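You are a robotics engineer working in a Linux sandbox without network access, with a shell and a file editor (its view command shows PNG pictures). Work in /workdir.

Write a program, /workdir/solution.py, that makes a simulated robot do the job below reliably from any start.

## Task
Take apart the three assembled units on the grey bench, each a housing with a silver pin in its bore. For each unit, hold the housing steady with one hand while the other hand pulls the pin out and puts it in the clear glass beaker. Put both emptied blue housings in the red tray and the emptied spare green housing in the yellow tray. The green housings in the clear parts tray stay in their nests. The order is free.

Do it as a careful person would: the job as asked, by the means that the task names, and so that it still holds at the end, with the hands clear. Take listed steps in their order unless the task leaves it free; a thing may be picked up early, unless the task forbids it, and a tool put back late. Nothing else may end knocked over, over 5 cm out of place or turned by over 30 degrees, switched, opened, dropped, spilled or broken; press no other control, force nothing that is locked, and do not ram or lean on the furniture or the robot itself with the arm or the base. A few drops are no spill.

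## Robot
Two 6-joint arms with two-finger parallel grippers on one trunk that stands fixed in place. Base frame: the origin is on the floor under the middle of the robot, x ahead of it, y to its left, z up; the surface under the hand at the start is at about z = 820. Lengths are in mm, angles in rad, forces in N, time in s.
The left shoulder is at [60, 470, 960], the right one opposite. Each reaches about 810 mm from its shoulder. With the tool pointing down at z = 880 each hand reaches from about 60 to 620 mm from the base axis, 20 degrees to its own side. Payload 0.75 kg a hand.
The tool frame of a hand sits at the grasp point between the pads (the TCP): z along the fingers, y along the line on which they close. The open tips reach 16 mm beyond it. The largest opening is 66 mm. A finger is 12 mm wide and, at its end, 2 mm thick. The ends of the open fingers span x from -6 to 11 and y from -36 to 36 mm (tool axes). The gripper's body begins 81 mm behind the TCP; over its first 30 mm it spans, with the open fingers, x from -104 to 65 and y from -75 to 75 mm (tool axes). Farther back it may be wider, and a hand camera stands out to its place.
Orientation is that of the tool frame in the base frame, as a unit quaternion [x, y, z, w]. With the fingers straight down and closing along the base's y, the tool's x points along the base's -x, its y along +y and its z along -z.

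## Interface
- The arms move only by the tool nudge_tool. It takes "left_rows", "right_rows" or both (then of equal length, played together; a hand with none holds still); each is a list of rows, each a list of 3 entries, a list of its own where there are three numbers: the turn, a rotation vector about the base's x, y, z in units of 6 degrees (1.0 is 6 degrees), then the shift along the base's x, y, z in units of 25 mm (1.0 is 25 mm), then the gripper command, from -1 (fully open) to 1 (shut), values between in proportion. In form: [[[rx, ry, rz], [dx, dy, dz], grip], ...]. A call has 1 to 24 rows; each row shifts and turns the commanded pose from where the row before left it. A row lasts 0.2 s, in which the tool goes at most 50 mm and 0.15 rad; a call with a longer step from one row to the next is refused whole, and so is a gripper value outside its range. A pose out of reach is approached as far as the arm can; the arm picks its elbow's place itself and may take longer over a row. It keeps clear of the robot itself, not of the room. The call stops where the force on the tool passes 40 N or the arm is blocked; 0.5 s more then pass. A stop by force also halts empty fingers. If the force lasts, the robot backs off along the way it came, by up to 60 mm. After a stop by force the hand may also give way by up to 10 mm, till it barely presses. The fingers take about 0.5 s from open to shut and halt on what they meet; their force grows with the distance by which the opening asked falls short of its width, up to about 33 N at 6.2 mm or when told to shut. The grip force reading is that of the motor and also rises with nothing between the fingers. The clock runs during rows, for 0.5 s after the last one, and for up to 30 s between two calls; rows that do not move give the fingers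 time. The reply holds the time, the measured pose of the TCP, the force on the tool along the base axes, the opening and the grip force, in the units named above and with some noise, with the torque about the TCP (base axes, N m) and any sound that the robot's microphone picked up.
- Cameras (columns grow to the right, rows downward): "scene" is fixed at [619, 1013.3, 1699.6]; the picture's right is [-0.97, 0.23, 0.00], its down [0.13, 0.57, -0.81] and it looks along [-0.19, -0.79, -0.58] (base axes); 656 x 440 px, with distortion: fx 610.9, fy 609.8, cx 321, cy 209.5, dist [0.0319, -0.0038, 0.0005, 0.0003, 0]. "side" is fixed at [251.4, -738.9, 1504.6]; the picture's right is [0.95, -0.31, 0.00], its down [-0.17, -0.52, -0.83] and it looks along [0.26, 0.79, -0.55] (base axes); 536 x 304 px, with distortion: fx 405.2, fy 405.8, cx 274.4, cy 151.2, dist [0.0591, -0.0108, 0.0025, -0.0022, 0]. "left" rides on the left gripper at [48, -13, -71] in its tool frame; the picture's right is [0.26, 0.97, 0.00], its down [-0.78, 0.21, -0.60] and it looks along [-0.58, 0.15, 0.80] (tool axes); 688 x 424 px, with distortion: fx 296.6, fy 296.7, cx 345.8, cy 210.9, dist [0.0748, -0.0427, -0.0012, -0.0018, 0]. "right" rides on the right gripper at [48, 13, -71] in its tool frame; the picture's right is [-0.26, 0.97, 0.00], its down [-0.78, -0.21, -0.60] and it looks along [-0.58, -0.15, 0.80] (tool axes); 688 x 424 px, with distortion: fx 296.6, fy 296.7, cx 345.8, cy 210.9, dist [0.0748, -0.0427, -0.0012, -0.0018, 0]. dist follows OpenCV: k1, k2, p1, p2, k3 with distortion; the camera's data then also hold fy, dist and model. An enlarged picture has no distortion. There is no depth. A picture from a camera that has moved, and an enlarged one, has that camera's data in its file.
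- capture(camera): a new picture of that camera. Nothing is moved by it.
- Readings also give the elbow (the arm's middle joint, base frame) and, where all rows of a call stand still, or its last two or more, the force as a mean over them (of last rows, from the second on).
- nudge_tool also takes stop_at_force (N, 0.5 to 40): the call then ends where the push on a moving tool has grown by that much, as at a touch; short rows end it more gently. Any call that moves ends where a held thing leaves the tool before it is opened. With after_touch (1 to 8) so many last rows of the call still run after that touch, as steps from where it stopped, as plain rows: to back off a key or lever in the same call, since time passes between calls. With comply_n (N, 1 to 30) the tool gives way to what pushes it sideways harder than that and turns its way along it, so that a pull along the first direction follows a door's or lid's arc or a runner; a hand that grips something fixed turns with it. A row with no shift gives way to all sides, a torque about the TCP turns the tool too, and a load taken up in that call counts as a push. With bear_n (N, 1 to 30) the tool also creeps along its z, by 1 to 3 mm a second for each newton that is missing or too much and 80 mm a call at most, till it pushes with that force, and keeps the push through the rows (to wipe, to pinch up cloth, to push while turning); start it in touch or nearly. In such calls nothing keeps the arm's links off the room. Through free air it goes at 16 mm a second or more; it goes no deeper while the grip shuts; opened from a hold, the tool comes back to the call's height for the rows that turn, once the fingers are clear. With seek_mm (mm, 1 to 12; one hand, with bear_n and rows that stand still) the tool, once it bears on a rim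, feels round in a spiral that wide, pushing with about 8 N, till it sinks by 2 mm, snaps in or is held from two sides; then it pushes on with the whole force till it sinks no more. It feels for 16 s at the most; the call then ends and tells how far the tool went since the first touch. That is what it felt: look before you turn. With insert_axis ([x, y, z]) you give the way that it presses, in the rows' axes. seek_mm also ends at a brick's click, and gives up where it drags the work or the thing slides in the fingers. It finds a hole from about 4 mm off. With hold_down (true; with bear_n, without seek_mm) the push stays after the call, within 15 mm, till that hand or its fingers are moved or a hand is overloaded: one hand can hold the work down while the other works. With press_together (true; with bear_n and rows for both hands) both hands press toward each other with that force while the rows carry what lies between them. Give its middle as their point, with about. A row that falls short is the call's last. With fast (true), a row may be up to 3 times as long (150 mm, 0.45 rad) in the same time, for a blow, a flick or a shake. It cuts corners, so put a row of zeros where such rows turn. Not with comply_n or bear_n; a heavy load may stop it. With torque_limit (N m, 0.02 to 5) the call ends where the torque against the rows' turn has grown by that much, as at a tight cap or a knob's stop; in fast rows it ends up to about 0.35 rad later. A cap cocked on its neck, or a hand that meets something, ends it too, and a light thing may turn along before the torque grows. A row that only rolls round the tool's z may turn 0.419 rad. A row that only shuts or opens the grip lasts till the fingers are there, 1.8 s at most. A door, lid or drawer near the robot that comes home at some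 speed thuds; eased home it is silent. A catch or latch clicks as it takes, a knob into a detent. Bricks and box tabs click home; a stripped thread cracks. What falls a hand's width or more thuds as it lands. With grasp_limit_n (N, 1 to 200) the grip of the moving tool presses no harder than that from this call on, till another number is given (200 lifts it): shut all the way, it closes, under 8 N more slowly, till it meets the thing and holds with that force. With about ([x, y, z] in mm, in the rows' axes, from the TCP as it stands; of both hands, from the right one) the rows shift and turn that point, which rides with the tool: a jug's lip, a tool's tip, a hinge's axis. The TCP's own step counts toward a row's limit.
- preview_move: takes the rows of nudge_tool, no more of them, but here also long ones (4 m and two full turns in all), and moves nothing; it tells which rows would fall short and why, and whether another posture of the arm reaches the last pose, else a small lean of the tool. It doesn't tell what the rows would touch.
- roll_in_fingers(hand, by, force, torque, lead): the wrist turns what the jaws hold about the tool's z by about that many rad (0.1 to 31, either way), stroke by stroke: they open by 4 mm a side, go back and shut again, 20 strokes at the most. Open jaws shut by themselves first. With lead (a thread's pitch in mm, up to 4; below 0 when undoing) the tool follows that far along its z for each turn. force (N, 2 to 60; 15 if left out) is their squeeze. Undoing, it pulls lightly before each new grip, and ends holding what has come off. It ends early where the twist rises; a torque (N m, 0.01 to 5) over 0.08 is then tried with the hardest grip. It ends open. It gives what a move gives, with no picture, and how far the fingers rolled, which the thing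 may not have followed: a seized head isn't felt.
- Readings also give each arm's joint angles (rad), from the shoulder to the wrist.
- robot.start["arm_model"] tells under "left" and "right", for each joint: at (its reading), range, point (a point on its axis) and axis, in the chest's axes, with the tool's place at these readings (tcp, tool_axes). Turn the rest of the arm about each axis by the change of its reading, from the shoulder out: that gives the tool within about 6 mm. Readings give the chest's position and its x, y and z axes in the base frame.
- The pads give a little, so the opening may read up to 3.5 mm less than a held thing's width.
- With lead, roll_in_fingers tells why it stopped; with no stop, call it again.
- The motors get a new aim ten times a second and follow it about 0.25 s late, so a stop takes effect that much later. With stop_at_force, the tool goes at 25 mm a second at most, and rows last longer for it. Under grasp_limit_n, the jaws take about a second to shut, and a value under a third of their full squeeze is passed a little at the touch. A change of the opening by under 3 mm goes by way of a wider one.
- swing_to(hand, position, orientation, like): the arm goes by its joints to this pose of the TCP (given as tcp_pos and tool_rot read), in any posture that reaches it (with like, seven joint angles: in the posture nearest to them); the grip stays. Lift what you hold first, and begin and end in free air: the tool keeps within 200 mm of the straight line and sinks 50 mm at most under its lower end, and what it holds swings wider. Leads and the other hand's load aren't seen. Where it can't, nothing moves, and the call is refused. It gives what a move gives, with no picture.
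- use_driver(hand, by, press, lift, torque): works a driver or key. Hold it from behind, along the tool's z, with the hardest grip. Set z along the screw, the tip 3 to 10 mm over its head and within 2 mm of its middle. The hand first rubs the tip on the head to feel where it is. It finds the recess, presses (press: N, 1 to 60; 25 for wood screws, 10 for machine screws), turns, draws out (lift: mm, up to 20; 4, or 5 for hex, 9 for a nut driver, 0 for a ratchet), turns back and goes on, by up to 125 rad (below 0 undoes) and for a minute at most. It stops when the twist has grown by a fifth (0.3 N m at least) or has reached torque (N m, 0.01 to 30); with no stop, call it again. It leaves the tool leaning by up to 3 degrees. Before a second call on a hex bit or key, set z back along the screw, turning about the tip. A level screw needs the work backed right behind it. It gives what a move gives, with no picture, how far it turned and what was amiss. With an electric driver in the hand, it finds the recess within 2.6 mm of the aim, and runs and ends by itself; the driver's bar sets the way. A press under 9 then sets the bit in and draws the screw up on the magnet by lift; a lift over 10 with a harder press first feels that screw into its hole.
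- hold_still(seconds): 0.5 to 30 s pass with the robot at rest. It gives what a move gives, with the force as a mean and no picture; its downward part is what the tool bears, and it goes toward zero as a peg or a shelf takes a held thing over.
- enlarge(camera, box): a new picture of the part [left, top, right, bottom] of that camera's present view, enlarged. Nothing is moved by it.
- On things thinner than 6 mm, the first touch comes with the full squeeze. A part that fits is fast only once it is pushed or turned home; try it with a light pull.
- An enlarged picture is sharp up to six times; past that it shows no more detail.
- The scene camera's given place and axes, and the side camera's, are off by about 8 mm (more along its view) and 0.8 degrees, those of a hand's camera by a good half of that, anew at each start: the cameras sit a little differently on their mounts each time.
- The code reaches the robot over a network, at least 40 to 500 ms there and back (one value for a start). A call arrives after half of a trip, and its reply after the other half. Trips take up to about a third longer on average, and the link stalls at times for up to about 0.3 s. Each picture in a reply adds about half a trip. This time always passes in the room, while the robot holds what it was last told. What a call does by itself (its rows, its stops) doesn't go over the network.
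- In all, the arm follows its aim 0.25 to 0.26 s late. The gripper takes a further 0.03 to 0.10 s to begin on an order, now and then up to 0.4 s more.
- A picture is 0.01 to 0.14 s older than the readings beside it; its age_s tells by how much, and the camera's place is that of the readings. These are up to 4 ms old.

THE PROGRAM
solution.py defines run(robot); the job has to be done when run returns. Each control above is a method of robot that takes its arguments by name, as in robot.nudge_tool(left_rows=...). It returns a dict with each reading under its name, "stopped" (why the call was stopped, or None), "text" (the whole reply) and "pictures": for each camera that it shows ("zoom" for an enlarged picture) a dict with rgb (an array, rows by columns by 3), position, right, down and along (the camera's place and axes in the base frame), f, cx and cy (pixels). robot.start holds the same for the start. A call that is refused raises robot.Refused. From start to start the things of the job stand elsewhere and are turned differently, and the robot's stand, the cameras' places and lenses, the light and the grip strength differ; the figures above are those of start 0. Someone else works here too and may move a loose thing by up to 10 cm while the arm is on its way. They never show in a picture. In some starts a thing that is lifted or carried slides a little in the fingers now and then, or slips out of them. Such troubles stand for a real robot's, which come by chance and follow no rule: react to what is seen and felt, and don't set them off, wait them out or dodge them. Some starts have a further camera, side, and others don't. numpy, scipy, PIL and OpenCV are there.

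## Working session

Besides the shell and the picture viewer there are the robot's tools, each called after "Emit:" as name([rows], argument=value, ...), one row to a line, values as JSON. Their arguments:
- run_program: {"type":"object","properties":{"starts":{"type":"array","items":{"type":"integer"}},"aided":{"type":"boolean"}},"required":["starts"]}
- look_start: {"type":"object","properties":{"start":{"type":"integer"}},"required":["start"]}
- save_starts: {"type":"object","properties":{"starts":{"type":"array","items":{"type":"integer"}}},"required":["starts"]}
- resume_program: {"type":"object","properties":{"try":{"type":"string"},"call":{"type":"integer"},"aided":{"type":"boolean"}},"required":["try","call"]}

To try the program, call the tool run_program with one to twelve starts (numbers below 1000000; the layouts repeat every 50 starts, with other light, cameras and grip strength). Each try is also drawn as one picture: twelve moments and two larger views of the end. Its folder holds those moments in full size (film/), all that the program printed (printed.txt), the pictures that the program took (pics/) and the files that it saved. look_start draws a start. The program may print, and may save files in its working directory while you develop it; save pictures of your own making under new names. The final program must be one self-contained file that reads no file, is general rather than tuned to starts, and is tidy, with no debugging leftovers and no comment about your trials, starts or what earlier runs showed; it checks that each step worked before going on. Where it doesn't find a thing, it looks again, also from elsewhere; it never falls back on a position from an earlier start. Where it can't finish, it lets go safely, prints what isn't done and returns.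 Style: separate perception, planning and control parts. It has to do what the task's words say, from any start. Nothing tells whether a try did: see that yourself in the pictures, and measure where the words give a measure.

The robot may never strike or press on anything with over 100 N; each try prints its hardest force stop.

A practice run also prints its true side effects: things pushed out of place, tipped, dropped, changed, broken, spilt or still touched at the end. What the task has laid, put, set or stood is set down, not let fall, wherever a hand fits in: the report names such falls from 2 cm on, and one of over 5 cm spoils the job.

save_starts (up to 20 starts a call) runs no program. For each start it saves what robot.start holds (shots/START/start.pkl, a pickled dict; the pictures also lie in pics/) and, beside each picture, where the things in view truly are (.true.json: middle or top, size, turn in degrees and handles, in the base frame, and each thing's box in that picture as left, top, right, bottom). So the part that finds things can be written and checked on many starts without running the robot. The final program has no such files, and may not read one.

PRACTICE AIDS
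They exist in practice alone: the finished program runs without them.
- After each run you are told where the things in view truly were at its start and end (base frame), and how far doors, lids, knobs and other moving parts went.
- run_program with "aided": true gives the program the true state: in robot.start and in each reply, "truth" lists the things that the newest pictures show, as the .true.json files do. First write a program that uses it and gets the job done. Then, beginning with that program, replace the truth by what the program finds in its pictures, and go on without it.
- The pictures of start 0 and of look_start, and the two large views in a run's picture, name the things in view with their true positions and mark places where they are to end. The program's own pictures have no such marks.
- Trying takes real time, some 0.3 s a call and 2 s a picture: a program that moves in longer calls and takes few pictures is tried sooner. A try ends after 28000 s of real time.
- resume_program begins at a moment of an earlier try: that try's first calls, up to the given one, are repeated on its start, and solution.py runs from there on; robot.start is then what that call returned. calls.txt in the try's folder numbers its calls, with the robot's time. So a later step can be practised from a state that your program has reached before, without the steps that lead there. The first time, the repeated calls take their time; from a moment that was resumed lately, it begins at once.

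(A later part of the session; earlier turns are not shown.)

```bash
cd /workdir; cat src/e_plan.py
```

```text
# ======================================================================================
# Planning: room to move
# ======================================================================================

LOWEST_JOINTS = np.array([-170.0, -90.0, 14.0, -168.0, 8.0, -172.0])
HIGHEST_JOINTS = np.array([170.0, 80.5, 163.0, 168.0, 124.0, 172.0])
BASE_PLATE_EDGE = (188.0, 843.0)  # x and z of the front of the plate on which the arms stand
CLUTTER_HEIGHT = 68.0  # of the switch boxes and plugs that stand beside the trays
BARE_AHEAD, BARE_ASIDE = 125.0, 255.0  # how far from the units' middle the bench is free of them
EXTENT = {"blue": (29, 24, 57), "green": (29, 24, 48), "beaker": (40, 40, 95),
          "red": (63, 95, 35), "yellow": (63, 95, 35)}
TRAVEL_GAP = 22.0


def skin(corners, spacing):
    """Points spread over the surface of a convex part."""
    points = []
    for first, second, third in corners[ConvexHull(corners).simplices]:
        longest = max(length(second - first), length(third - first), length(third - second))
        count = int(longest / spacing * 1.5) + 1
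        points += [first + (i * (second - first) + j * (third - first)) / count
                   for i in range(count + 1) for j in range(count + 1 - i)]
    points = np.vstack([corners, points])
    return points[np.unique(np.round(points / spacing), axis=0, return_index=True)[1]]


@functools.lru_cache(maxsize=None)
def hand_skin(side):
    """Surface points of a shut hand in the tool frame, and which way each moves as it opens."""
    parts = [(skin(part, 9.0), 0) for part in body_parts(side)]
    parts += [(skin(part, spacing), sign)
              for sign in (-1, 1) for part, spacing in zip(finger_parts(sign), (3.5, 8.0))]
    return (np.vstack([points for points, _ in parts]),
            np.concatenate([np.full(len(points), sign) for points, sign in parts]))


def hand_points(arm, opening):
    points, signs = hand_skin(arm.side)
    return points + np.outer(signs, [0, opening / 2, 0])


FOREARM_SKIN = np.vstack([circle(30.0, z, 10) for z in np.arange(0, FOREARM + 30, 20)])
HOUSING_SKIN = {colour: np.vstack([skin(part, 6.0) for part in SOLIDS[colour]]) for colour in TRAY_FOR}
PIN_SKIN = {colour: skin(PIN_SOLID[colour], 6.0) for colour in TRAY_FOR}


def load_skin(load):
    return load.grip.place((HOUSING_SKIN if load.housing else PIN_SKIN)[load.colour])


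def arm_cloud(arm, posture, opening):
    """The hand and forearm, ready for distance queries."""
    forearm = arm.linkage.forearm(posture + arm.errors[:6]).place(FOREARM_SKIN)
    return cKDTree(np.vstack([arm.pose_at(posture).place(hand_points(arm, opening)), forearm]))


def thing_gap(thing, points):
    """The least distance of points, given in a thing's frame, from its walls and top."""
    def prism(sideways, top):
        above = points[:, 2] - top
        return (np.hypot(np.maximum(sideways, 0), np.maximum(above, 0))
                + np.minimum(np.maximum(sideways, above), 0)).min()

    radius = np.hypot(points[:, 0], points[:, 1])
    if thing.kind == "beaker":
        return prism(np.maximum(BEAKER_BORE - radius, radius - BEAKER_SPOUT), BEAKER_HEIGHT + 1)
    if thing.kind not in TRAY_FOR:
        inset = TRAY_TAPER * np.clip(1 - points[:, 2] / TRAY_HEIGHT, 0, 1) + 1
        return prism(np.abs(rectangle_gap(points, TRAY_WIDTH, TRAY_LENGTH, 12) + inset) - 1.5, TRAY_HEIGHT)
    return min(prism(rectangle_gap(points, FLANGE_LENGTH, FLANGE_WIDTH, 8), FLANGE_HEIGHT),
               prism(radius - BOSS_RADIUS[thing.kind], BOSS_HEIGHT[thing.kind]),
               prism(radius - PIN_RADIUS, PIN_LENGTH[thing.kind] * thing.with_pin))


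def allowed(posture, spare=4.0):
    return bool(np.all(posture > LOWEST_JOINTS + spare) and np.all(posture < HIGHEST_JOINTS - spare / 2))


def strain(posture):
    """Grows as the elbow or the wrist comes close to straight, where the arm is hard to steer."""
    elbow, roll, pitch = posture[2:5]
    return max(0, 40 - elbow) / 10 + max(0, 34 - elbow) / 2 + max(0, 28 - pitch) / 10 + abs(roll) / 200


def straight(arm, poses, step=12.0):
    """The postures that take the fingertips along straight lines from the first pose to the last."""
    postures = []
    for start, end in zip(poses, poses[1:]):
        tips = start.place(TIPS)
        shift, rotation = end.place(TIPS) - tips, turn_between(start.R, end.R)
        count = int(max(length(shift), 3 * length(rotation)) / step) + 1
        postures += [arm.posture_for(start.turned(share * rotation, tips).shifted(share * shift))
                     for share in np.arange(1, count + 1) / count]
    return postures


class Room:
    """The space that one arm has among the things and, if asked, beside the other arm."""

    def __init__(self, world, arm, without=(), beside_other=False):
        self.arm, self.row = arm, world.row
        self.things = [(thing, thing.footing) for thing in world.things
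                       if thing not in without and not thing.carried]
        self.trays = [tray.footing for tray in world.all_of(*TRAY_FOR.values())]
        other = world.other(arm)
        self.partner = arm_cloud(other, other.posture, other.opening) if beside_other else None

    def gap(self, pose, opening, load=None, airborne=False):
        """The hand's clearance, up to 30. Unless airborne, its fingertips and load may be on the bench."""
        own = hand_points(self.arm, opening)
        points = pose.place(own if load is None else np.vstack([own, load]))
        heights = points[:, 2] if airborne else points[:len(own)][own[:, 2] < -25, 2]
        gaps = [30.0, heights.min() - BENCH, (points[:, ::2] - BASE_PLATE_EDGE).max(1).min()]
        if self.partner is not None:
            gaps.append(self.partner.query(points, distance_upper_bound=30)[0].min())
        low = points[points[:, 2] < BENCH + BEAKER_HEIGHT + 30]
        for thing, footing in self.things:
            local = footing.local(low)
            close = (np.abs(local) < np.add(EXTENT[thing.kind], 30)).all(1)
            if close.any():
                gaps.append(thing_gap(thing, local[close]))
        return min(min(gaps), self.clutter_gap(low))

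    def clutter_gap(self, points):
        """Away from the units and outside the trays, the bench is not known to be bare."""
        if self.row is not None:
            ahead, aside = (points[:, :2] - self.row).T
            points = points[(ahead > BARE_AHEAD) & (np.abs(aside) > BARE_ASIDE)]
        for tray in self.trays if len(points) else ():
            points = points[rectangle_gap(tray.local(points), TRAY_WIDTH, TRAY_LENGTH, 12) > 15]
        return points[:, 2].min(initial=np.inf) - BENCH - CLUTTER_HEIGHT

    def admits(self, pose):
        """Whether the hand, as it is now, can wait in this pose."""
        load = self.arm.load and load_skin(self.arm.load)
        return self.effort([pose]) < np.inf and self.gap(pose, self.arm.opening, load, airborne=True) > 12

    def effort(self, poses):
        """The arm's strain in these poses; infinite if one of them is out of reach."""
        postures = [self.arm.posture_for(pose) for pose in poses]
        return max(map(strain, postures)) if all(map(allowed, postures)) else np.inf

    def cost(self, poses, opening, least, load=None):
        """The strain and risk of a straight path; infinite if it is out of reach or too narrow."""
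        if self.effort(poses) == np.inf or self.gap(poses[-1], opening, load) < least:
            return np.inf
        postures = [self.arm.posture_for(poses[0])] + straight(self.arm, poses, 20.0)
        if not all(map(allowed, postures)) or np.abs(np.diff(postures, axis=0)).max() > 35:
            return np.inf
        narrowest = np.inf
        for posture in postures[::-1]:
            narrowest = min(narrowest, self.gap(self.arm.pose_at(posture), opening, load))
            if narrowest < least:
                return np.inf
        return max(map(strain, postures)) + max(0, least + 8 - narrowest) / 4


def parked(world, arm):
    """A posture in which the arm is in nobody's way; a load stays above the bench, in case it slips."""
    if arm.load:
        place = np.r_[world.row + [0, 250 * arm.side], BENCH + 150]
        return arm.posture_for(hand_pose(place, bearing(place - arm.linkage.shoulder), 15))
    return np.array([-55.0 * arm.side, -20.0, 108.0, 0.0, 85.0, 0.0])


def route(world, arm, goal):
    """Postures that take the arm through free air to a goal posture."""
    room = Room(world, arm, beside_other=True)
    load = load_skin(arm.load) if arm.load else None

    def gap(posture):
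        return room.gap(arm.pose_at(posture), arm.opening, load, airborne=True)

    def between(start, end):
        points = [arm.pose_at(posture).p for posture in np.linspace(start, end, 6)]
        distance = np.linalg.norm(np.diff(points, axis=0), axis=1).sum()
        return list(np.linspace(start, end, int(max(distance / 28, np.abs(end - start).max() / 5)) + 2)[1:])

    def raised(posture, angle):
        return [posture - [0, angle, 0, 0, 0, 0]] if angle else []

    needed = min(TRAVEL_GAP, gap(arm.posture) - 2, gap(goal) - 2)
    best = (-np.inf, None)
    for detour in ([], [parked(world, arm)]):
        for first, last in ((0, 0), (0, 8), (8, 0), (8, 8), (16, 16), (26, 26)):
            stops = [arm.posture] + raised(arm.posture, first) + detour + raised(goal, last) + [goal]
            postures = [posture for pair in zip(stops, stops[1:]) for posture in between(*pair)]
            narrowest = min(map(gap, postures))
            if narrowest >= needed:
                return postures
            best = max(best, (narrowest, postures), key=lambda option: option[0])
    if best[0] < min(6.0, needed - 4):
        raise Setback(f"the {arm.name} arm has no free way")
    return best[1]


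# ======================================================================================
# Planning: grips and placements
# ======================================================================================

FLANGE_GRIP, FLANGE_TILT = 15.5, 46.0  # how far before the bore the holder's fingertips stay; its lean
PIN_GRIP, FETCH_GRIP = 9.0, 15.0  # how far from its end a pin is gripped in its bore, and on the bench
BOSS_GRIP = FLANGE_HEIGHT + 10  # how high a housing is gripped to be moved
PIN_TILTS = (42, 47, 52, 57, 62)  # a steeper hand would meet the holder
PIN_OPENING, BOSS_OPENING, RELEASE_OPENING = 46.0, 58.0, 29.5
PULL = 20.0  # how far a pin's foot is lifted above the bore or the rim: it may have slid in the fingers
PIN_LEAN, WALL_PUSH = 7.0, 3.0  # of a pin as it is let go at the beaker's wall
SLIDES_AHEAD, SLIDES_ASIDE = (0, -22, -44, 30), (0, -35, 35, -70, 70, -120, 120, -180, 180)
# The gap to keep in a tray, the height at which a housing is let go, and what that choice costs.
SET_DOWN_FITS = ((5.0, 0.0, 0.0), (2.5, 0.0, 4.0), (2.5, 10.0, 18.0))
# How a hand that looks at a thing before gripping it is leant, drawn back and raised; the best comes first.
HOVERS = ((16, 70, 25), (8, 80, 22), (16, 40, 65), (0, 85, 15), (6, 20, 80))


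@dataclass(eq=False)
class Reach:
    """An arm's way to a thing: tool poses in the frame of the thing's footing. The hand looks from the
    first stop, works at the last, and leaves by way of the exits."""
    arm: Arm
    stops: list
    opening: float
    cost: float
    exits: tuple = ()


def cheapest(options, work_out):
    """The cheapest work_out(*details) over options (bound, *details); none costs less than its bound."""
    best = None
    for bound, *details in sorted(options, key=lambda option: option[0]):
        if bound == np.inf or (best and bound > best.cost - 0.15):
            break
        result = work_out(*details)
        if result and result.cost < (best.cost if best else np.inf):
            best = result
    return best


def hand_pose(point, heading, tilt, at=PADS, roll=0):
    """The tool with its point `at` on a world point and its fingers leaning toward a heading."""
    axes = turn([0, 0, heading]) @ turn([0, 180 - tilt, 0]) @ turn([0, 0, roll])
    return Pose(point - axes @ at, axes)


def holding_upright(grip, point, heading):
    """The tool that faces a heading and has what it holds at `grip` upright on a point."""
    held = grip.inverse()
    return standing(*point[:2], heading - bearing(held.R[:, 2]), point[2]) @ held


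def headings(arm, point, widest, step):
    """Headings round the one straight away from the shoulder."""
    return bearing(point - arm.linkage.shoulder) + np.arange(-widest, widest + 1, step)


def approach(room, footing, grasp, opening, extra=0.0, least=6.0):
    """A reach that ends in a grasp pose and starts where the hand's camera shows the thing."""
    ahead, standoff = grasp.R[:, 2], max(0, grasp.place(TIPS)[2] - footing.p[2] - 10)
    near = grasp.shifted(12 * UP - 22 * ahead)
    cost = room.cost([near, grasp], opening, least)

    def work_out(hover, effort):
        if room.cost([hover, near], opening, least + 3) < np.inf:
            stops = [footing.inverse() @ pose for pose in (hover, near, grasp)]
            return Reach(room.arm, stops, opening, effort + extra)
        return None

    options = []
    for rank, (lean, back, up) in enumerate(HOVERS):
        hover = grasp.turned(lean * grasp.R[:, 1], grasp.place(TIPS))
        hover = hover.shifted(up * UP - (back + standoff) * ahead)
        effort = max(cost, room.effort([hover])) + 0.3 * rank
        options.append((effort + extra, hover, effort))
    return cheapest(options, work_out)


def lookouts(world, arm, tool, point):
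    """Poses, turned much like this one, in which the camera shows a point clear of the fingers and load."""
    room, row = Room(world, arm, beside_other=True), -0.46 if arm.load else -0.34
    too_flat = max(0, np.degrees(np.arccos(np.clip(-tool.R[2, 2], -1, 1))) - 55)
    tool = tool.turned(too_flat * along(bearing(tool.R[:, 2]) + 90), point)

    def lookout(across, lean):
        leaning, ray = tool.turned(lean * tool.R[:, 1], point), np.array([across * arm.side, row, 1.0])
        return leaning.shifted(point - (leaning @ arm.mount).place(180 * ray / length(ray)))

    choices = ((lookout(across, lean) for lean in (12, 6, 0, -6)) for across in (-0.3, 0.53))
    return [pose for poses in choices for pose in itertools.islice(filter(room.admits, poses), 1)]


def in_line_with(footing, hand):
    """A housing's footing once the fingers have turned its flange square to them."""
    yaw = footing.yaw + wrap(bearing(hand.R[:, 2]) - footing.yaw, 180)
    return standing(*footing.p[:2], yaw, footing.p[2])


def plan_hold(world, arm, unit, footing):
    """The way to pinch one end of the flange, which leaves the pin free for the other hand."""
    room = Room(world, arm, [unit])
    options = []
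    for end, skew in itertools.product((0, 180), (0, -7, 7, -13, 13)):
        heading = footing.yaw + end + skew
        if abs(wrap(heading + 90 * arm.side)) < 75:
            tips = footing.p - FLANGE_GRIP * along(heading) + (FLANGE_HEIGHT + 3.5) * UP
< truncated lines 304-306 >
... grasp, extra: approach(room, footing, grasp, FULL_OPENING, extra))


def plan_pull(world, arm, unit, footing, hold, tilt_costs):
    """The way to grip the pin near its top and lift it clear of the bore, beside the holder."""
    room = Room(world, arm, [unit])
    holder = arm_cloud(hold.arm, hold.arm.posture_for(footing @ hold.stops[-1]), FLANGE_WIDTH)
    footing = in_line_with(footing, footing @ hold.stops[-1])
    hand = hand_points(arm, PIN_OPENING)
    point = footing.p + (PIN_LENGTH[unit.kind] - PIN_GRIP) * UP

    def crowding(poses):
        gap = min(holder.query(pose.place(hand), distance_upper_bound=21)[0].min() for pose in poses)
        return max(0, 20 - gap) / 3 if gap > 11 else np.inf

    def work_out(grasp, exits, tilt):
        pin = grasp.local(footing.place(PIN_SKIN[unit.kind]))
        leaving = room.cost([grasp] + exits, 2 * PIN_RADIUS, 6.0, pin)
        reach = approach(room, footing, grasp, PIN_OPENING) if leaving < np.inf else None
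        if reach:
            reach.cost = (max(reach.cost, leaving) + tilt_costs[tilt]
                          + crowding([footing @ pose for pose in reach.stops] + exits))
            reach.exits = [footing.inverse() @ pose for pose in exits]
        return reach

    options = []
    for tilt, heading in itertools.product(tilt_costs, headings(arm, point, 48, 12)):
        grasp = hand_pose(point, heading, tilt)
        lifted = grasp.shifted((BOSS_HEIGHT[unit.kind] + PULL) * UP)
        exits = [lifted, lifted.shifted(35 * UP - 30 * along(heading))]
        effort = room.effort([grasp] + exits)
        if effort < np.inf:
            options.append((effort + tilt_costs[tilt] + crowding([grasp]), grasp, exits, tilt))
    return cheapest(options, work_out)


def landing_levels(pins, spot, margins):
    """How high a pin would land on some others at this bearing, were it thicker by each margin."""
    points = np.vstack([np.zeros((0, 3))] + [pin.pose().place(PIN_SKIN[pin.colour]) for pin in pins])
    gaps = np.linalg.norm((points - AT_WALL * along(spot))[:, :2], axis=1) - PIN_RADIUS
    return np.array([points[gaps < margin, 2].max(initial=BEAKER_FLOOR) for margin in margins])


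def drop_spots(pins, blocked=()):
    """Bearings along the beaker's wall, each with a cost for how high this pin and the next may land."""
    def likely_level(spot, others, widest_margin):
        return landing_levels(others, spot, np.linspace(-1, widest_margin, 9)).mean()

    def level_with_last(spot):
        """The second pin keeps close to the first, which leaves the last one a wide gap."""
        level = likely_level(spot, pins, 3.5)
        landed = Pin("blue", np.r_[AT_WALL * along(spot) + (level + PIN_LENGTH["blue"] / 2) * UP, UP])
        return level + min(likely_level(last, pins + [landed], 10) for last in spots)

    spots = range(0, 360, 10)
    levels = {spot: (level_with_last(spot) if len(pins) == 1 else likely_level(spot, pins, 7))
              + sum(max(0, 20 - abs(wrap(spot - bad)) / 1.5) for bad in blocked) for spot in spots}
    costs = {}
    for spot in sorted(levels, key=levels.get):
        if len(costs) < 6 and all(abs(wrap(spot - other)) > (15 if pins else 55) for other in costs):
            costs[spot] = (levels[spot] - min(levels.values())) / 4
    return costs


def plan_drop(world, arm, colour, grip, spots, beside_other=False):
    """The way that lowers a pin, held at `grip` in the tool frame, deepest into the beaker.

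    The pin leans inward as it is let go, so that it lands on its inner edge and rocks toward the wall.
    """
    beaker = world.the("beaker")
    centre = standing(*beaker.pose.p[:2])
    room = Room(world, arm, [beaker], beside_other)
    pin = grip.place(PIN_SKIN[colour])
    fingers = hand_points(arm, RELEASE_OPENING)
    fingers = fingers[fingers[:, 2] > -60]
    summit, = landing_levels(world.dropped, 0, [np.inf])
    aside = np.interp(summit, (65, 90), (3, AT_WALL - 2))  # over the rim; a high pile is passed at the wall

    def on_spot(spot, heading):
        foot = centre.p + AT_WALL * along(spot)
        return holding_upright(grip, foot, heading).turned(PIN_LEAN * along(spot - 90), foot)

    def over_rim(spot, heading, lean):
        upright = holding_upright(grip, centre.p + (BEAKER_HEIGHT + PULL) * UP + aside * along(spot), heading)
        return upright.turned(lean * along(heading - 90), upright.place(PADS))

    def work_out(spot, heading, foot, lean, extra):
        above, down = over_rim(spot, heading, lean), on_spot(spot, heading).shifted(foot * UP)
        stops = [above.shifted(5 * UP - 60 * along(heading)), above, down.shifted(max(8, 70 - foot) * UP),
                 down.shifted(WALL_PUSH * along(spot))]
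        cost = room.cost(stops, RELEASE_OPENING, 10.0, pin) + extra
        return Reach(arm, [centre.inverse() @ pose for pose in stops], RELEASE_OPENING, cost)

    options = []
    for spot, heading in itertools.product(spots, headings(arm, centre.p, 48, 12)):
        effort = room.effort([on_spot(spot, heading).shifted(70 * UP)])
        if effort == np.inf:
            continue
        points, foot = centre.local(on_spot(spot, heading).place(fingers)), 80.0
        pile, = landing_levels(world.dropped, spot, [-1])
        while foot > pile + 5 and thing_gap(beaker, points + (foot - 2) * UP) > 1.5:
            foot -= 2
        for lean in (0, 6, 12):
            extra = spots[spot] + foot / 5 + lean / 8
            options.append((max(effort, room.effort([over_rim(spot, heading, lean)])) + extra,
                            spot, heading, foot, lean, extra))
    return cheapest(options, work_out)


def plan_fetch(world, pin):
    """The grip on a stray pin from which it can be put in the beaker, or else at least be put aside."""
    spots = drop_spots(world.dropped)

    def own_grasp(depth, heading, tilt, roll):
        return hand_pose((pin.size - depth) * UP, heading, tilt, roll=roll)

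    @functools.lru_cache(maxsize=None)
    def dropping_cost(arm, depth, tilt, roll):
        dropping = plan_drop(world, arm, pin.colour, own_grasp(depth, 0, tilt, roll).inverse(), spots)
        return dropping.cost if dropping else 60.0 - depth

    def work_out(room, grasp, extra):
        return (approach(room, pin.footing, grasp, PIN_OPENING, extra, 4.0)
                or approach(room, pin.footing, grasp, PIN_OPENING - 12, extra + 6, 1.0))

    options = []
    for room, end, depth, heading, tilt, roll in itertools.product(
            [Room(world, arm) for arm in world.arms.values()], (1, -1), (FETCH_GRIP, pin.size / 2),
            range(0, 360, 15), (42, 52, 62, 72, 82, 90), (0, 180)):
        grasp = pin.pose(end) @ own_grasp(depth, heading, tilt, roll)
        if abs(grasp.R[2, 1]) < 0.27 and grasp.R[2, 2] < -0.4 and room.effort([grasp]) < np.inf:
            extra = dropping_cost(room.arm, depth, tilt, roll) + roll / 90 + 20 * abs(grasp.R[2, 1])
            options.append((room.effort([grasp]) + extra, room, grasp, extra))
    return cheapest(options, work_out)


def boss_grasps(arm, housing, tilts):
    point = housing.footing.p + BOSS_GRIP * UP
    return [(hand_pose(point, heading, tilt), tilt)
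            for tilt in tilts for heading in headings(arm, point, 60, 20)]


@dataclass(eq=False)
class Parting:
    """How a unit is taken apart; if there is a slide, it first takes the unit to the footing."""
    unit: Thing
    footing: Pose
    hold: Reach
    pull: Reach
    cost: float
    slide: Reach = None


class PartingPlanner:
    """Chooses the next unit, which hand holds it and which pulls, and where to slide it if need be."""

    def __init__(self, world, units):
        self.world, self.units, self.tilt_costs = world, units, {}
        spots = drop_spots(world.dropped)
        for colour, arm in itertools.product({unit.kind for unit in self.units}, world.arms.values()):
            drops = {tilt: plan_drop(world, arm, colour,
                                     hand_pose((PIN_LENGTH[colour] - PIN_GRIP) * UP, 0, tilt).inverse(),
                                     spots) for tilt in PIN_TILTS}
            risk = 5.0 if colour == "green" and not world.dropped else 0.0  # the short pin topples when alone
            self.tilt_costs[colour, arm] = {tilt: drop.cost + risk for tilt, drop in drops.items() if drop}

    def next(self):
        in_place = cheapest([(0, unit, unit.footing) for unit in self.units], self.at)
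        if in_place and in_place.cost < self.least_cost(in_place.unit) + 7:
            return in_place
        partings = filter(None, (in_place, self.after_slide()))
        return min(partings, key=lambda parting: parting.cost, default=None)

    def least_cost(self, unit):
        return min(self.least_cost_with(unit, arm) for arm in self.world.arms.values())

    def least_cost_with(self, unit, puller):
        return min(self.tilt_costs[unit.kind, puller].values(), default=np.inf)

    def at(self, unit, footing):
        def with_puller(puller):
            hold = plan_hold(self.world, self.world.other(puller), unit, footing)
            tilt_costs = self.tilt_costs[unit.kind, puller]
            pull = hold and plan_pull(self.world, puller, unit, footing, hold, tilt_costs)
            return pull and Parting(unit, footing, hold, pull, hold.cost + pull.cost)

        options = [(self.least_cost_with(unit, arm), arm) for arm in self.world.arms.values()]
        return cheapest(options, with_puller)

    def after_slide(self):
        def work_out(unit, goal, effort):
            parting = self.at(unit, goal) if self.free_to_slide(unit, goal) else None
            if parting:
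                parting.slide, parting.cost = self.slide_grip(unit, goal), parting.cost + effort
            return parting if parting and parting.slide else None

        options = []
        for unit in self.units:
            start, square = unit.footing, wrap(90 - unit.footing.yaw, 180)
            twists = (square, square - 25, square + 25)
            for dx, dy, twist in itertools.product(SLIDES_AHEAD, SLIDES_ASIDE, twists):
                effort = 2 + length([dx, dy, twist]) / 40
                if start.p[0] + dx > self.world.row[0] - 50:
                    goal = standing(start.p[0] + dx, start.p[1] + dy, start.yaw + twist)
                    options.append((self.least_cost(unit) + 2.5 + effort, unit, goal, effort))
        return cheapest(options, work_out)

    def free_to_slide(self, unit, goal):
        change = unit.footing.change_to(goal)
        points = np.vstack([unit.footing.varied(share * change).place(HOUSING_SKIN[unit.kind][::3])
                            for share in np.linspace(0.2, 1, 9)])
        return all(thing_gap(thing, thing.footing.local(points)) > 10
                   for thing in self.world.things if thing is not unit)

    def slide_grip(self, unit, goal):
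        start = unit.footing

        def work_out(room, grasp):
            reach = approach(room, start, grasp, BOSS_OPENING)
            if reach:
                onward = [grasp] + [goal @ pose for pose in reach.stops[::-1]]
                reach.cost += room.cost(onward, BOSS_OPENING, 6.0)
            return reach

        rooms = [Room(self.world, arm, [unit]) for arm in self.world.arms.values()]
        return cheapest([(room.effort([grasp]) + room.effort([goal @ start.inverse() @ grasp]), room, grasp)
                         for room in rooms for grasp, _ in boss_grasps(room.arm, unit, (15, 30))], work_out)


def plan_set_down(world, arm, housing, grip):
    """The way that sets a housing, held at `grip` in the tool frame, in its tray, with room for the next."""
    footing = world.the(TRAY_FOR[housing.kind]).footing
    room = Room(world, arm, [housing])
    load, opening = grip.place(HOUSING_SKIN[housing.kind]), 2 * BOSS_RADIUS[housing.kind] + 12
    last = all(world.in_its_tray(other) for other in world.all_of(housing.kind) if other is not housing)

    def work_out(stops, least, extra):
        cost = room.cost(stops, opening, least, load) + extra
        return Reach(arm, [footing.inverse() @ pose for pose in stops], opening, cost)

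    options = []
    for x, y in itertools.product((0, -12, 12, -21, 21), (0, -24, 24, -36, 36, -47, 47)):
        spot, crowding = footing.place([x, y, TRAY_FLOOR]), 0 if last else (47 - abs(y)) / 2
        for heading in headings(arm, spot, 60, 15):
            down = holding_upright(grip, spot, heading)
            above = down.shifted((TRAY_HEIGHT + 12) * UP)
            stops = [above.shifted(23 * UP - 25 * along(heading)), above]
            effort = room.effort(stops + [down])
            for least, height, extra in SET_DOWN_FITS:
                options.append((effort + crowding + extra, stops + [down.shifted(height * UP)], least,
                                crowding + extra))
    return cheapest(options, work_out)


def plan_pick_up(world, housing):
    """The grip on an empty housing's boss from which its tray can be reached best."""
    tray = world.the(TRAY_FOR[housing.kind])
    for arm in sorted(world.arms.values(), key=lambda arm: length(tray.pose.p - arm.linkage.shoulder)):
        room = Room(world, arm, [housing])

        @functools.lru_cache(maxsize=None)
        def placing_cost(tilt):
            placings = [plan_set_down(world, arm, housing, hand_pose(BOSS_GRIP * UP, heading, tilt).inverse())
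                        for heading in (0, 90)]
            return min((placing.cost for placing in placings if placing), default=np.inf)

        def work_out(grasp):
            pick = approach(room, housing.footing, grasp, BOSS_OPENING)
            placing = pick and plan_set_down(world, arm, housing, pick.stops[-1].inverse())
            return placing and Reach(arm, pick.stops, pick.opening, pick.cost + placing.cost)

        best = cheapest([(room.effort([grasp]) + placing_cost(tilt) + 0.3, grasp)
                         for grasp, tilt in boss_grasps(arm, housing, (12, 22, 31, 39, 45))], work_out)
        if best:
            return best
    return None


def plan_put_aside(world, arm, load):
    """The way that stands a hand's load on a bare place of the bench; a pin may also be laid there."""
    room, rests = Room(world, arm, beside_other=True), [load.grip]
    if not load.housing:
        facing_hand = load.grip @ standing(0, 0, bearing(-load.grip.R[2]), PIN_LENGTH[load.colour] / 2)
        rests.append(facing_hand @ Pose(np.array([-PIN_RADIUS, 0, 0]), turn([0, 90, 0])))

    def work_out(stops, extra):
        return Reach(arm, stops, FULL_OPENING, room.cost(stops, FULL_OPENING, 10.0, load_skin(load)) + extra)

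    options = []
    for rest, ahead, aside, heading in itertools.product(
            rests, (0, -40), range(-200, 201, 40), range(0, 360, 20)):
        down = holding_upright(rest, np.r_[world.row + [ahead, aside], BENCH], heading)
        stops, extra = [down.shifted(70 * UP), down], 3.0 * rests.index(rest)
        options.append((room.effort(stops) + extra, stops, extra))
    return cheapest(options, work_out)
```

```bash
cd /workdir; cat src/g_task.py
```

```text
# ======================================================================================
# Control: the steps of the job
# ======================================================================================

# The left hand's fingertips, heading and tilt for looking round; the right hand mirrors them.
LOOKOUTS = (((330, 120, 1000), -20, 0), ((330, -20, 990), -65, 20), ((380, 260, 990), -85, 25))
LOOKOUT_SHIFTS = ((0, 0, 0), (45, 35, 15), (-30, -35, 30))  # each survey looks from elsewhere
SEARCH_PLACES = box((310, 470, 630), (-270, -90, 90, 270), [BENCH])
SEARCH_REACH, CLOSE_REACH = 95.0, 60.0  # how far round a place fixed cameras and hand cameras look for a pin
MOST_SLIDE = 18.0  # how far a load may have slid in the fingers
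PIN_CREEP = np.array([0.0, 0.0, 1.8])  # a gripped pin sits a little nearer the fingertips than aimed
MOST_ATTEMPTS, MOST_STEPS = 8, 36


@contextlib.contextmanager
def going_on():
    """Report a step that has failed, if only because a picture could not be evaluated, and go on."""
    try:
        yield
    except (Setback, ValueError, cv2.error) as setback:
        print("Setback:", setback)


class Job:
    def __init__(self, robot):
        self.world = World(robot.start)
        self.driver = Driver(robot, self.world)
        self.arms = list(self.world.arms.values())
        self.surveys = 0

    # ---- Getting about and looking ----

    def travel(self, arm, pose):
        if length(arm.pose.p - pose.p) > 12 or length(turn_between(arm.pose.R, pose.R)) > 4:
            self.driver.fly(arm, route(self.world, arm, arm.posture_for(pose)))

    def park(self, arm):
        self.driver.retreat(arm)
        if np.abs(arm.posture - parked(self.world, arm)).max() > 8:
            self.driver.fly(arm, route(self.world, arm, parked(self.world, arm)))

    def look_round(self, arm):
        self.park(self.world.other(arm))
        views, shift = [], LOOKOUT_SHIFTS[self.surveys % len(LOOKOUT_SHIFTS)]
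        for tips, heading, tilt in LOOKOUTS:
            place = np.add(tips, shift) * [1, arm.side, 1]
            self.travel(arm, hand_pose(place, heading * arm.side, tilt, TIPS))
            views.append(self.driver.picture(arm.name))
        self.park(arm)
        return views

    def survey(self):
        """Look at the bench with all cameras; the first survey also measures the hand cameras' mounts."""
        world = self.world
        own_views = {arm: self.look_round(arm) for arm in self.arms if not arm.load}
        views = [self.driver.look(name) for name in world.cameras]
        for arm, own in own_views.items():
            if not self.surveys:
                arm.mount, _ = fit_mount(own, arm.mount)
            present = arm.posture
            for view in own:
                world.arm_moved(arm, view.posture)
                world.observe(view)
            world.arm_moved(arm, present)
            views += own
        world.find_beaker(views)
        self.surveys += 1
        if world.row is None and world.all_of(*TRAY_FOR):
            world.row = np.mean([unit.pose.p[:2] for unit in world.all_of(*TRAY_FOR)], 0)

    def close_ups(self, point, reach):
        return [self.driver.close_up(name, point, reach) for name in self.world.cameras]

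    def look_into_beaker(self):
        """Find how the pins lie in the beaker; False if it is not where it was."""
        rims = [self.world.follow_beaker(view, beaker) for beaker in self.world.all_of("beaker")
                for view in self.close_ups(beaker.pose.p + 55 * UP, 85)]
        if any(rims):
            self.world.follow_dropped(list(filter(None, rims)))
        return any(rims)

    def take_stock(self):
        """Notice what has been moved, and search for what the fixed cameras do not show."""
        world = self.world
        if self.surveys:
            self.clear_hands()
            views = [self.driver.look(name) for name in world.cameras]
            needed = world.all_of(*TRAY_FOR.values()) + world.waiting()
            unchecked = [thing for thing in world.things if thing.seen_in is None and not thing.carried]
            if self.look_into_beaker() and all(thing.seen_in in views for thing in needed + unchecked):
                return
        for _ in LOOKOUT_SHIFTS:
            self.survey()
            if not world.missing() or self.surveys > len(LOOKOUT_SHIFTS):
                break
        self.look_into_beaker()

    def search_round(self, pin, places):
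        """What the fixed cameras show of a pin round these places: (evidence, lie), the best first."""
        fits = []
        for middle in places:
            views = self.close_ups(middle, SEARCH_REACH + 30)
            fits.append(self.world.fit_stray(pin, views, middle, SEARCH_REACH))
            if fits[-1][0] > SURE_PIN:
                break
        return sorted(fits, key=lambda fit: -fit[0])

    def look_closer(self, pin, place):
        """What the hands' cameras show of a pin near a place, one (evidence, lie) after another."""
        for arm in sorted(self.arms, key=lambda arm: length(place - arm.linkage.shoulder)):
            tool = hand_pose(place, bearing(place - arm.linkage.shoulder), 25)
            for pose in lookouts(self.world, arm, tool, place + 45 * UP)[:1]:
                self.travel(arm, pose)
                view = self.driver.look(arm.name)
                self.park(arm)
                yield self.world.fit_stray(pin, [view], place, CLOSE_REACH)

    def look_beside_beaker(self, pin):
        """A pin that does not show in the beaker is hidden behind the others, unless it lies outside."""
        (evidence, lie), = self.search_round(pin, [self.world.the("beaker").footing.p])
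        pin.located = True
        if evidence > CLEAR_PIN:
            self.world.dropped.remove(pin)
            self.world.strays.append(pin)
            self.world.locate(pin, lie)

    def search_for(self, pin):
        """Look for a fallen pin farther and farther round, then from close by at the likeliest places."""
        place = pin.footing.p
        farther = sorted(SEARCH_PLACES, key=lambda other: length(other - place))
        fits = self.search_round(pin, [place] + farther)
        likely = [np.r_[lie[:2], BENCH] for evidence, lie in fits[:2] if evidence > 1.5 * FAINT_PIN]
        closer = [self.look_closer(pin, spot) for spot in likely + [place]]
        for evidence, lie in itertools.chain(*closer, fits[:1]):
            if evidence > CLEAR_PIN:
                self.world.locate(pin, lie)
                return
        raise Setback("a fallen pin was not found")

    def watch(self, arm, thing, planned):
        """Look with a hand's camera; the thing must still be where the plan has it."""
        view = self.driver.look(arm.name)
        change = planned.change_to(thing.footing)
        if length(change[3:]) > 14 or length(change[:3]) > 8:
            raise Setback(f"the {thing} has been moved")
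        return view

    def confirm(self, arm, thing, planned, poses, views_wanted=1):
        """Look from one pose after another till enough views have measured a thing."""
        views = []
        for pose in poses:
            if views_wanted:
                self.travel(arm, pose)
                views.append(self.watch(arm, thing, planned))
                views_wanted -= (thing.seen_in if thing.sort == "tray" else thing.measured_in) is views[-1]
        if thing.seen_in not in views:
            raise Setback(f"the {arm.name} hand's camera does not show the {thing}")

    def arrive(self, arm, thing, planned, pose):
        """Travel to a pose before a thing, and make sure of the thing's place."""
        self.confirm(arm, thing, planned, [pose] + lookouts(self.world, arm, pose, planned.p + 10 * UP))
        self.travel(arm, pose)

    # ---- Gripping and letting go ----

    def reach_for(self, reach, thing, held=False):
        arm, planned = reach.arm, thing.footing
        hover, near, grasp = reach.stops
        self.driver.aim_opening(arm, reach.opening)
        self.arrive(arm, thing, planned, planned @ hover)
        self.driver.advance(arm, thing.footing @ near, within=3.0, step=12.0)
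        if self.watch(arm, thing, planned) is not thing.seen_in and not held:
            raise Setback(f"the {thing} is no longer before the {arm.name} hand")
        self.driver.advance(arm, thing.footing @ grasp, within=1.5)

    def shut_on(self, arm, width, what):
        """Grip with full force, but close no farther than that needs: a miss then flings nothing away."""
        before = arm.opening
        if self.driver.set_opening(arm, width - 8.5, shut=True) > width + 4:  # on the wider part below
            self.driver.set_opening(arm, before)
            self.driver.go(arm, arm.pose.shifted(3 * UP), within=1.5, step=3.0)
            self.driver.set_opening(arm, width - 8.5, shut=True)
        if not grips(arm, width):
            raise Setback(f"the {arm.name} hand missed the {what}")

    def let_go(self, arm):
        """Open a hand that carries nothing, and take it out the way it came."""
        if not arm.load and self.driver.shut[arm]:
            self.driver.set_opening(arm, min(FULL_OPENING, max(arm.opening + 20, PIN_OPENING)))
        self.driver.retreat(arm)

    def release(self, arm, opening):
        """Let go of the load, and see where it has come to rest."""
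        self.world.unload(arm)
        self.driver.set_opening(arm, opening)
        self.driver.retreat(arm)
        self.driver.look(arm.name)

    def clear_hands(self):
        for arm in sorted(self.arms, key=lambda arm: -arm.pose.p[2]):
            self.let_go(arm)
            self.park(arm)

    def put_aside(self, arm, load):
        """Stand a load on the bench, where either hand can take it up anew."""
        placing = plan_put_aside(self.world, arm, load)
        if not placing:
            raise Setback(f"the {arm.name} hand has no place for its load")
        above, down = placing.stops
        self.travel(arm, above)
        self.driver.advance(arm, down.shifted(MOST_SLIDE * UP), within=3.0)
        self.driver.lower(arm, down)
        self.release(arm, load.width + 12)

    # ---- Taking a unit apart ----

    def slide(self, parting):
        unit, arm = parting.unit, parting.slide.arm
        self.reach_for(parting.slide, unit)
        self.shut_on(arm, 2 * BOSS_RADIUS[unit.kind], "housing")
        grip = arm.pose.inverse() @ unit.footing
        try:
            self.driver.go(arm, parting.footing @ grip.inverse(), within=2.0, step=6.0)
        finally:
            slid = arm.pose @ grip
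            self.world.put(unit, standing(*slid.p[:2], slid.yaw), NUDGED)
            self.driver.trail[arm] = [unit.footing @ stop for stop in parting.slide.stops[:-1]]
        self.let_go(arm)
        self.driver.look(arm.name)

    def hold(self, reach, unit):
        self.reach_for(reach, unit)
        self.driver.touch_down(reach.arm, 4.5)
        self.world.estimator.loosen(unit, NUDGED)
        self.shut_on(reach.arm, FLANGE_WIDTH, "flange")
        twist = wrap(in_line_with(unit.footing, reach.arm.pose).yaw - unit.pose.yaw)
        unit.base = unit.base.turned(twist * UP, unit.base.p)

    def pull(self, reach, unit):
        arm = reach.arm
        self.reach_for(reach, unit, held=True)
        self.shut_on(arm, 2 * PIN_RADIUS, "pin")
        grasp, lifted, away = (unit.footing @ pose for pose in [reach.stops[-1]] + reach.exits)
        unit.with_pin, arm.load = False, Load(unit.kind, reach.stops[-1].inverse().shifted(PIN_CREEP))
        try:
            self.driver.go(arm, arm.pose.shifted(lifted.p - grasp.p), within=5.0, step=5.0)
        except Setback:
            if arm.load:  # the pin is not clear of the bore, so it is left there
                unit.with_pin, arm.load = True, None
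            raise
        self.driver.trail[arm] = [away]
        self.driver.retreat(arm)

    def plan_drop(self, arm, load, beside_other=False):
        spots = drop_spots(self.world.dropped, load.blocked)
        return plan_drop(self.world, arm, load.colour, load.grip, spots, beside_other)

    def drop(self, arm, load, reach=None):
        reach, beaker = reach or self.plan_drop(arm, load), self.world.the("beaker")
        if not reach:
            raise Setback(f"the {arm.name} hand cannot reach the beaker")
        planned = beaker.footing
        looks = lookouts(self.world, arm, reach.stops[1], planned.p + BEAKER_HEIGHT * UP)
        self.confirm(arm, beaker, planned, looks, views_wanted=2)
        before, above, inside, down = (standing(*beaker.pose.p[:2]) @ stop for stop in reach.stops)
        self.travel(arm, before)
        self.driver.advance(arm, above, within=3.0, step=12.0)
        self.driver.advance(arm, above.varied(above.change_to(inside) / 3), within=3.0)
        if not (self.driver.lower(arm, inside) and self.driver.lower(arm, down)):
            load.blocked += (bearing((reach.stops[-1] @ load.grip).p),)
            foot = (arm.pose @ load.grip).p[2] - BENCH
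            if foot > (45, 62, 75, 85)[min(3, len(load.blocked) - 1)]:
                raise Setback("the pin meets another in the beaker")
        self.release(arm, reach.opening)

    def take_apart(self, units):
        """Take one of these units apart, or first slide it to where both hands have room."""
        parting = PartingPlanner(self.world, units).next()
        if not parting:
            raise Setback("no unit can be reached with both hands")
        if parting.slide:
            self.slide(parting)
            return
        holder, puller = parting.hold.arm, parting.pull.arm
        self.hold(parting.hold, parting.unit)
        self.pull(parting.pull, parting.unit)
        dropping = self.plan_drop(puller, puller.load, beside_other=True)
        if dropping:
            self.drop(puller, puller.load, dropping)
        self.park(puller)
        self.let_go(holder)
        self.driver.look(holder.name)

    def fetch(self, pin):
        """Take up a fallen pin and put it in the beaker; if that fails, it is searched for anew."""
        world = self.world
        reach, planned, expected, pin.located = plan_fetch(world, pin), pin.footing, pin.lie, False
        if not reach:
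            raise Setback("a fallen pin cannot be reached")
        arm, (hover, *onward) = reach.arm, (planned @ stop for stop in reach.stops)
        self.driver.aim_opening(arm, reach.opening)
        self.travel(arm, hover)
        view = self.driver.look(arm.name)
        evidence, lie = world.fit_stray(pin, [view], planned.p, 12.0)
        if evidence < 2 * FAINT_PIN:
            raise Setback(f"the {arm.name} hand's camera does not show the fallen pin")
        world.locate(pin, lie)
        swing, shift = np.degrees(np.cross(expected[3:], lie[3:])), lie[:3] - expected[:3]
        if pin not in world.strays or lie[3:] @ expected[3:] < 0.96 or length(shift) > 18:
            raise Setback("the fallen pin does not lie as expected")
        near, grasp = (pose.turned(swing, expected[:3]).shifted(shift) for pose in onward)
        pin.located = False
        self.driver.advance(arm, near, within=3.0, step=12.0)
        self.driver.advance(arm, grasp, within=1.5)
        self.shut_on(arm, 2 * PIN_RADIUS, "pin")
        world.strays.remove(pin)
        foot = max(pin.pose(1), pin.pose(-1), key=lambda end: length(end.p - grasp.p))
        self.lift(arm, Load(pin.colour, grasp.inverse() @ foot))
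        self.drop(arm, arm.load)

    # ---- Clearing a housing away ----

    def lift(self, arm, load):
        arm.load, self.driver.trail[arm] = load, [arm.pose.shifted(65 * UP)]
        self.driver.retreat(arm)

    def clear_away(self, housing):
        pick = plan_pick_up(self.world, housing)
        if not pick:
            raise Setback(f"a {housing} cannot be taken to its tray")
        self.reach_for(pick, housing)
        self.shut_on(pick.arm, 2 * BOSS_RADIUS[housing.kind], "housing")
        housing.carried = True
        self.lift(pick.arm, Load(housing.kind, pick.stops[-1].inverse(), housing))
        self.set_down(pick.arm, pick.arm.load)

    def set_down(self, arm, load):
        tray = self.world.the(TRAY_FOR[load.colour])
        placing, planned = plan_set_down(self.world, arm, load.housing, load.grip), tray.footing
        if not placing:
            raise Setback(f"the {arm.name} hand cannot reach the {tray}")
        self.arrive(arm, tray, planned, planned @ placing.stops[0])
        _, above, down = (tray.footing @ stop for stop in placing.stops)
        self.driver.advance(arm, above, within=4.0, step=12.0)
        self.driver.advance(arm, down.shifted(MOST_SLIDE * UP), within=2.0)
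        self.driver.lower(arm, down)
        self.release(arm, placing.opening)

    # ---- The whole job ----

    def open_steps(self):
        """The steps that can come next, each as (method, *arguments), the most pressing first."""
        world = self.world
        for arm in self.arms:
            if arm.load:
                return [(step, arm, arm.load)
                        for step in (self.set_down if arm.load.housing else self.drop, self.put_aside)]
        units = tuple(housing for housing in world.waiting() if housing.with_pin)
        return ([(self.look_beside_beaker, pin) for pin in world.dropped if not pin.located]
                + [(self.fetch if pin.located else self.search_for, pin) for pin in world.strays]
                + [(self.clear_away, housing) for housing in world.waiting() if not housing.with_pin]
                + [(self.take_apart, units)] * bool(units))

    def work(self):
        """Go on till nothing is left to try. A step that keeps failing makes way for the others."""
        attempts = collections.Counter()
        for _ in range(MOST_STEPS):
            with going_on():
                self.take_stock()
                steps = [step for step in self.open_steps() if attempts[step] < MOST_ATTEMPTS]
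                if not steps:
                    return
                method, *arguments = step = min(steps, key=lambda step: attempts[step] // 4)
                attempts[step] += 1
                method(*arguments)

    def finish(self):
        """Leave the hands empty and clear, however far the job has got."""
        for arm in self.arms * 2:
            with going_on():
                self.clear_hands()
                if arm.load:
                    self.put_aside(arm, arm.load)
                    self.park(arm)

    def undone(self):
        """What is left of the job, in words."""
        world = self.world
        notes = [f"a {Thing(kind, None)} was not found" for kind in world.missing()]
        notes += [f"a {housing} " + ("still has its pin" if housing.with_pin else "is not in its tray")
                  for housing in world.waiting()]
        notes += [f"a {housing} was not seen in its tray" for housing in world.all_of(*TRAY_FOR)
                  if housing.seen_in is None and housing not in world.waiting()]
        notes += ["a pin fell and is not in the beaker" for _ in world.strays]
        return notes + [f"the {arm.name} hand still holds a part" for arm in self.arms if arm.load]


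def run(robot):
    job = Job(robot)
    job.work()
    job.finish()
    for note in job.undone():
        print("Not done:", note)
```

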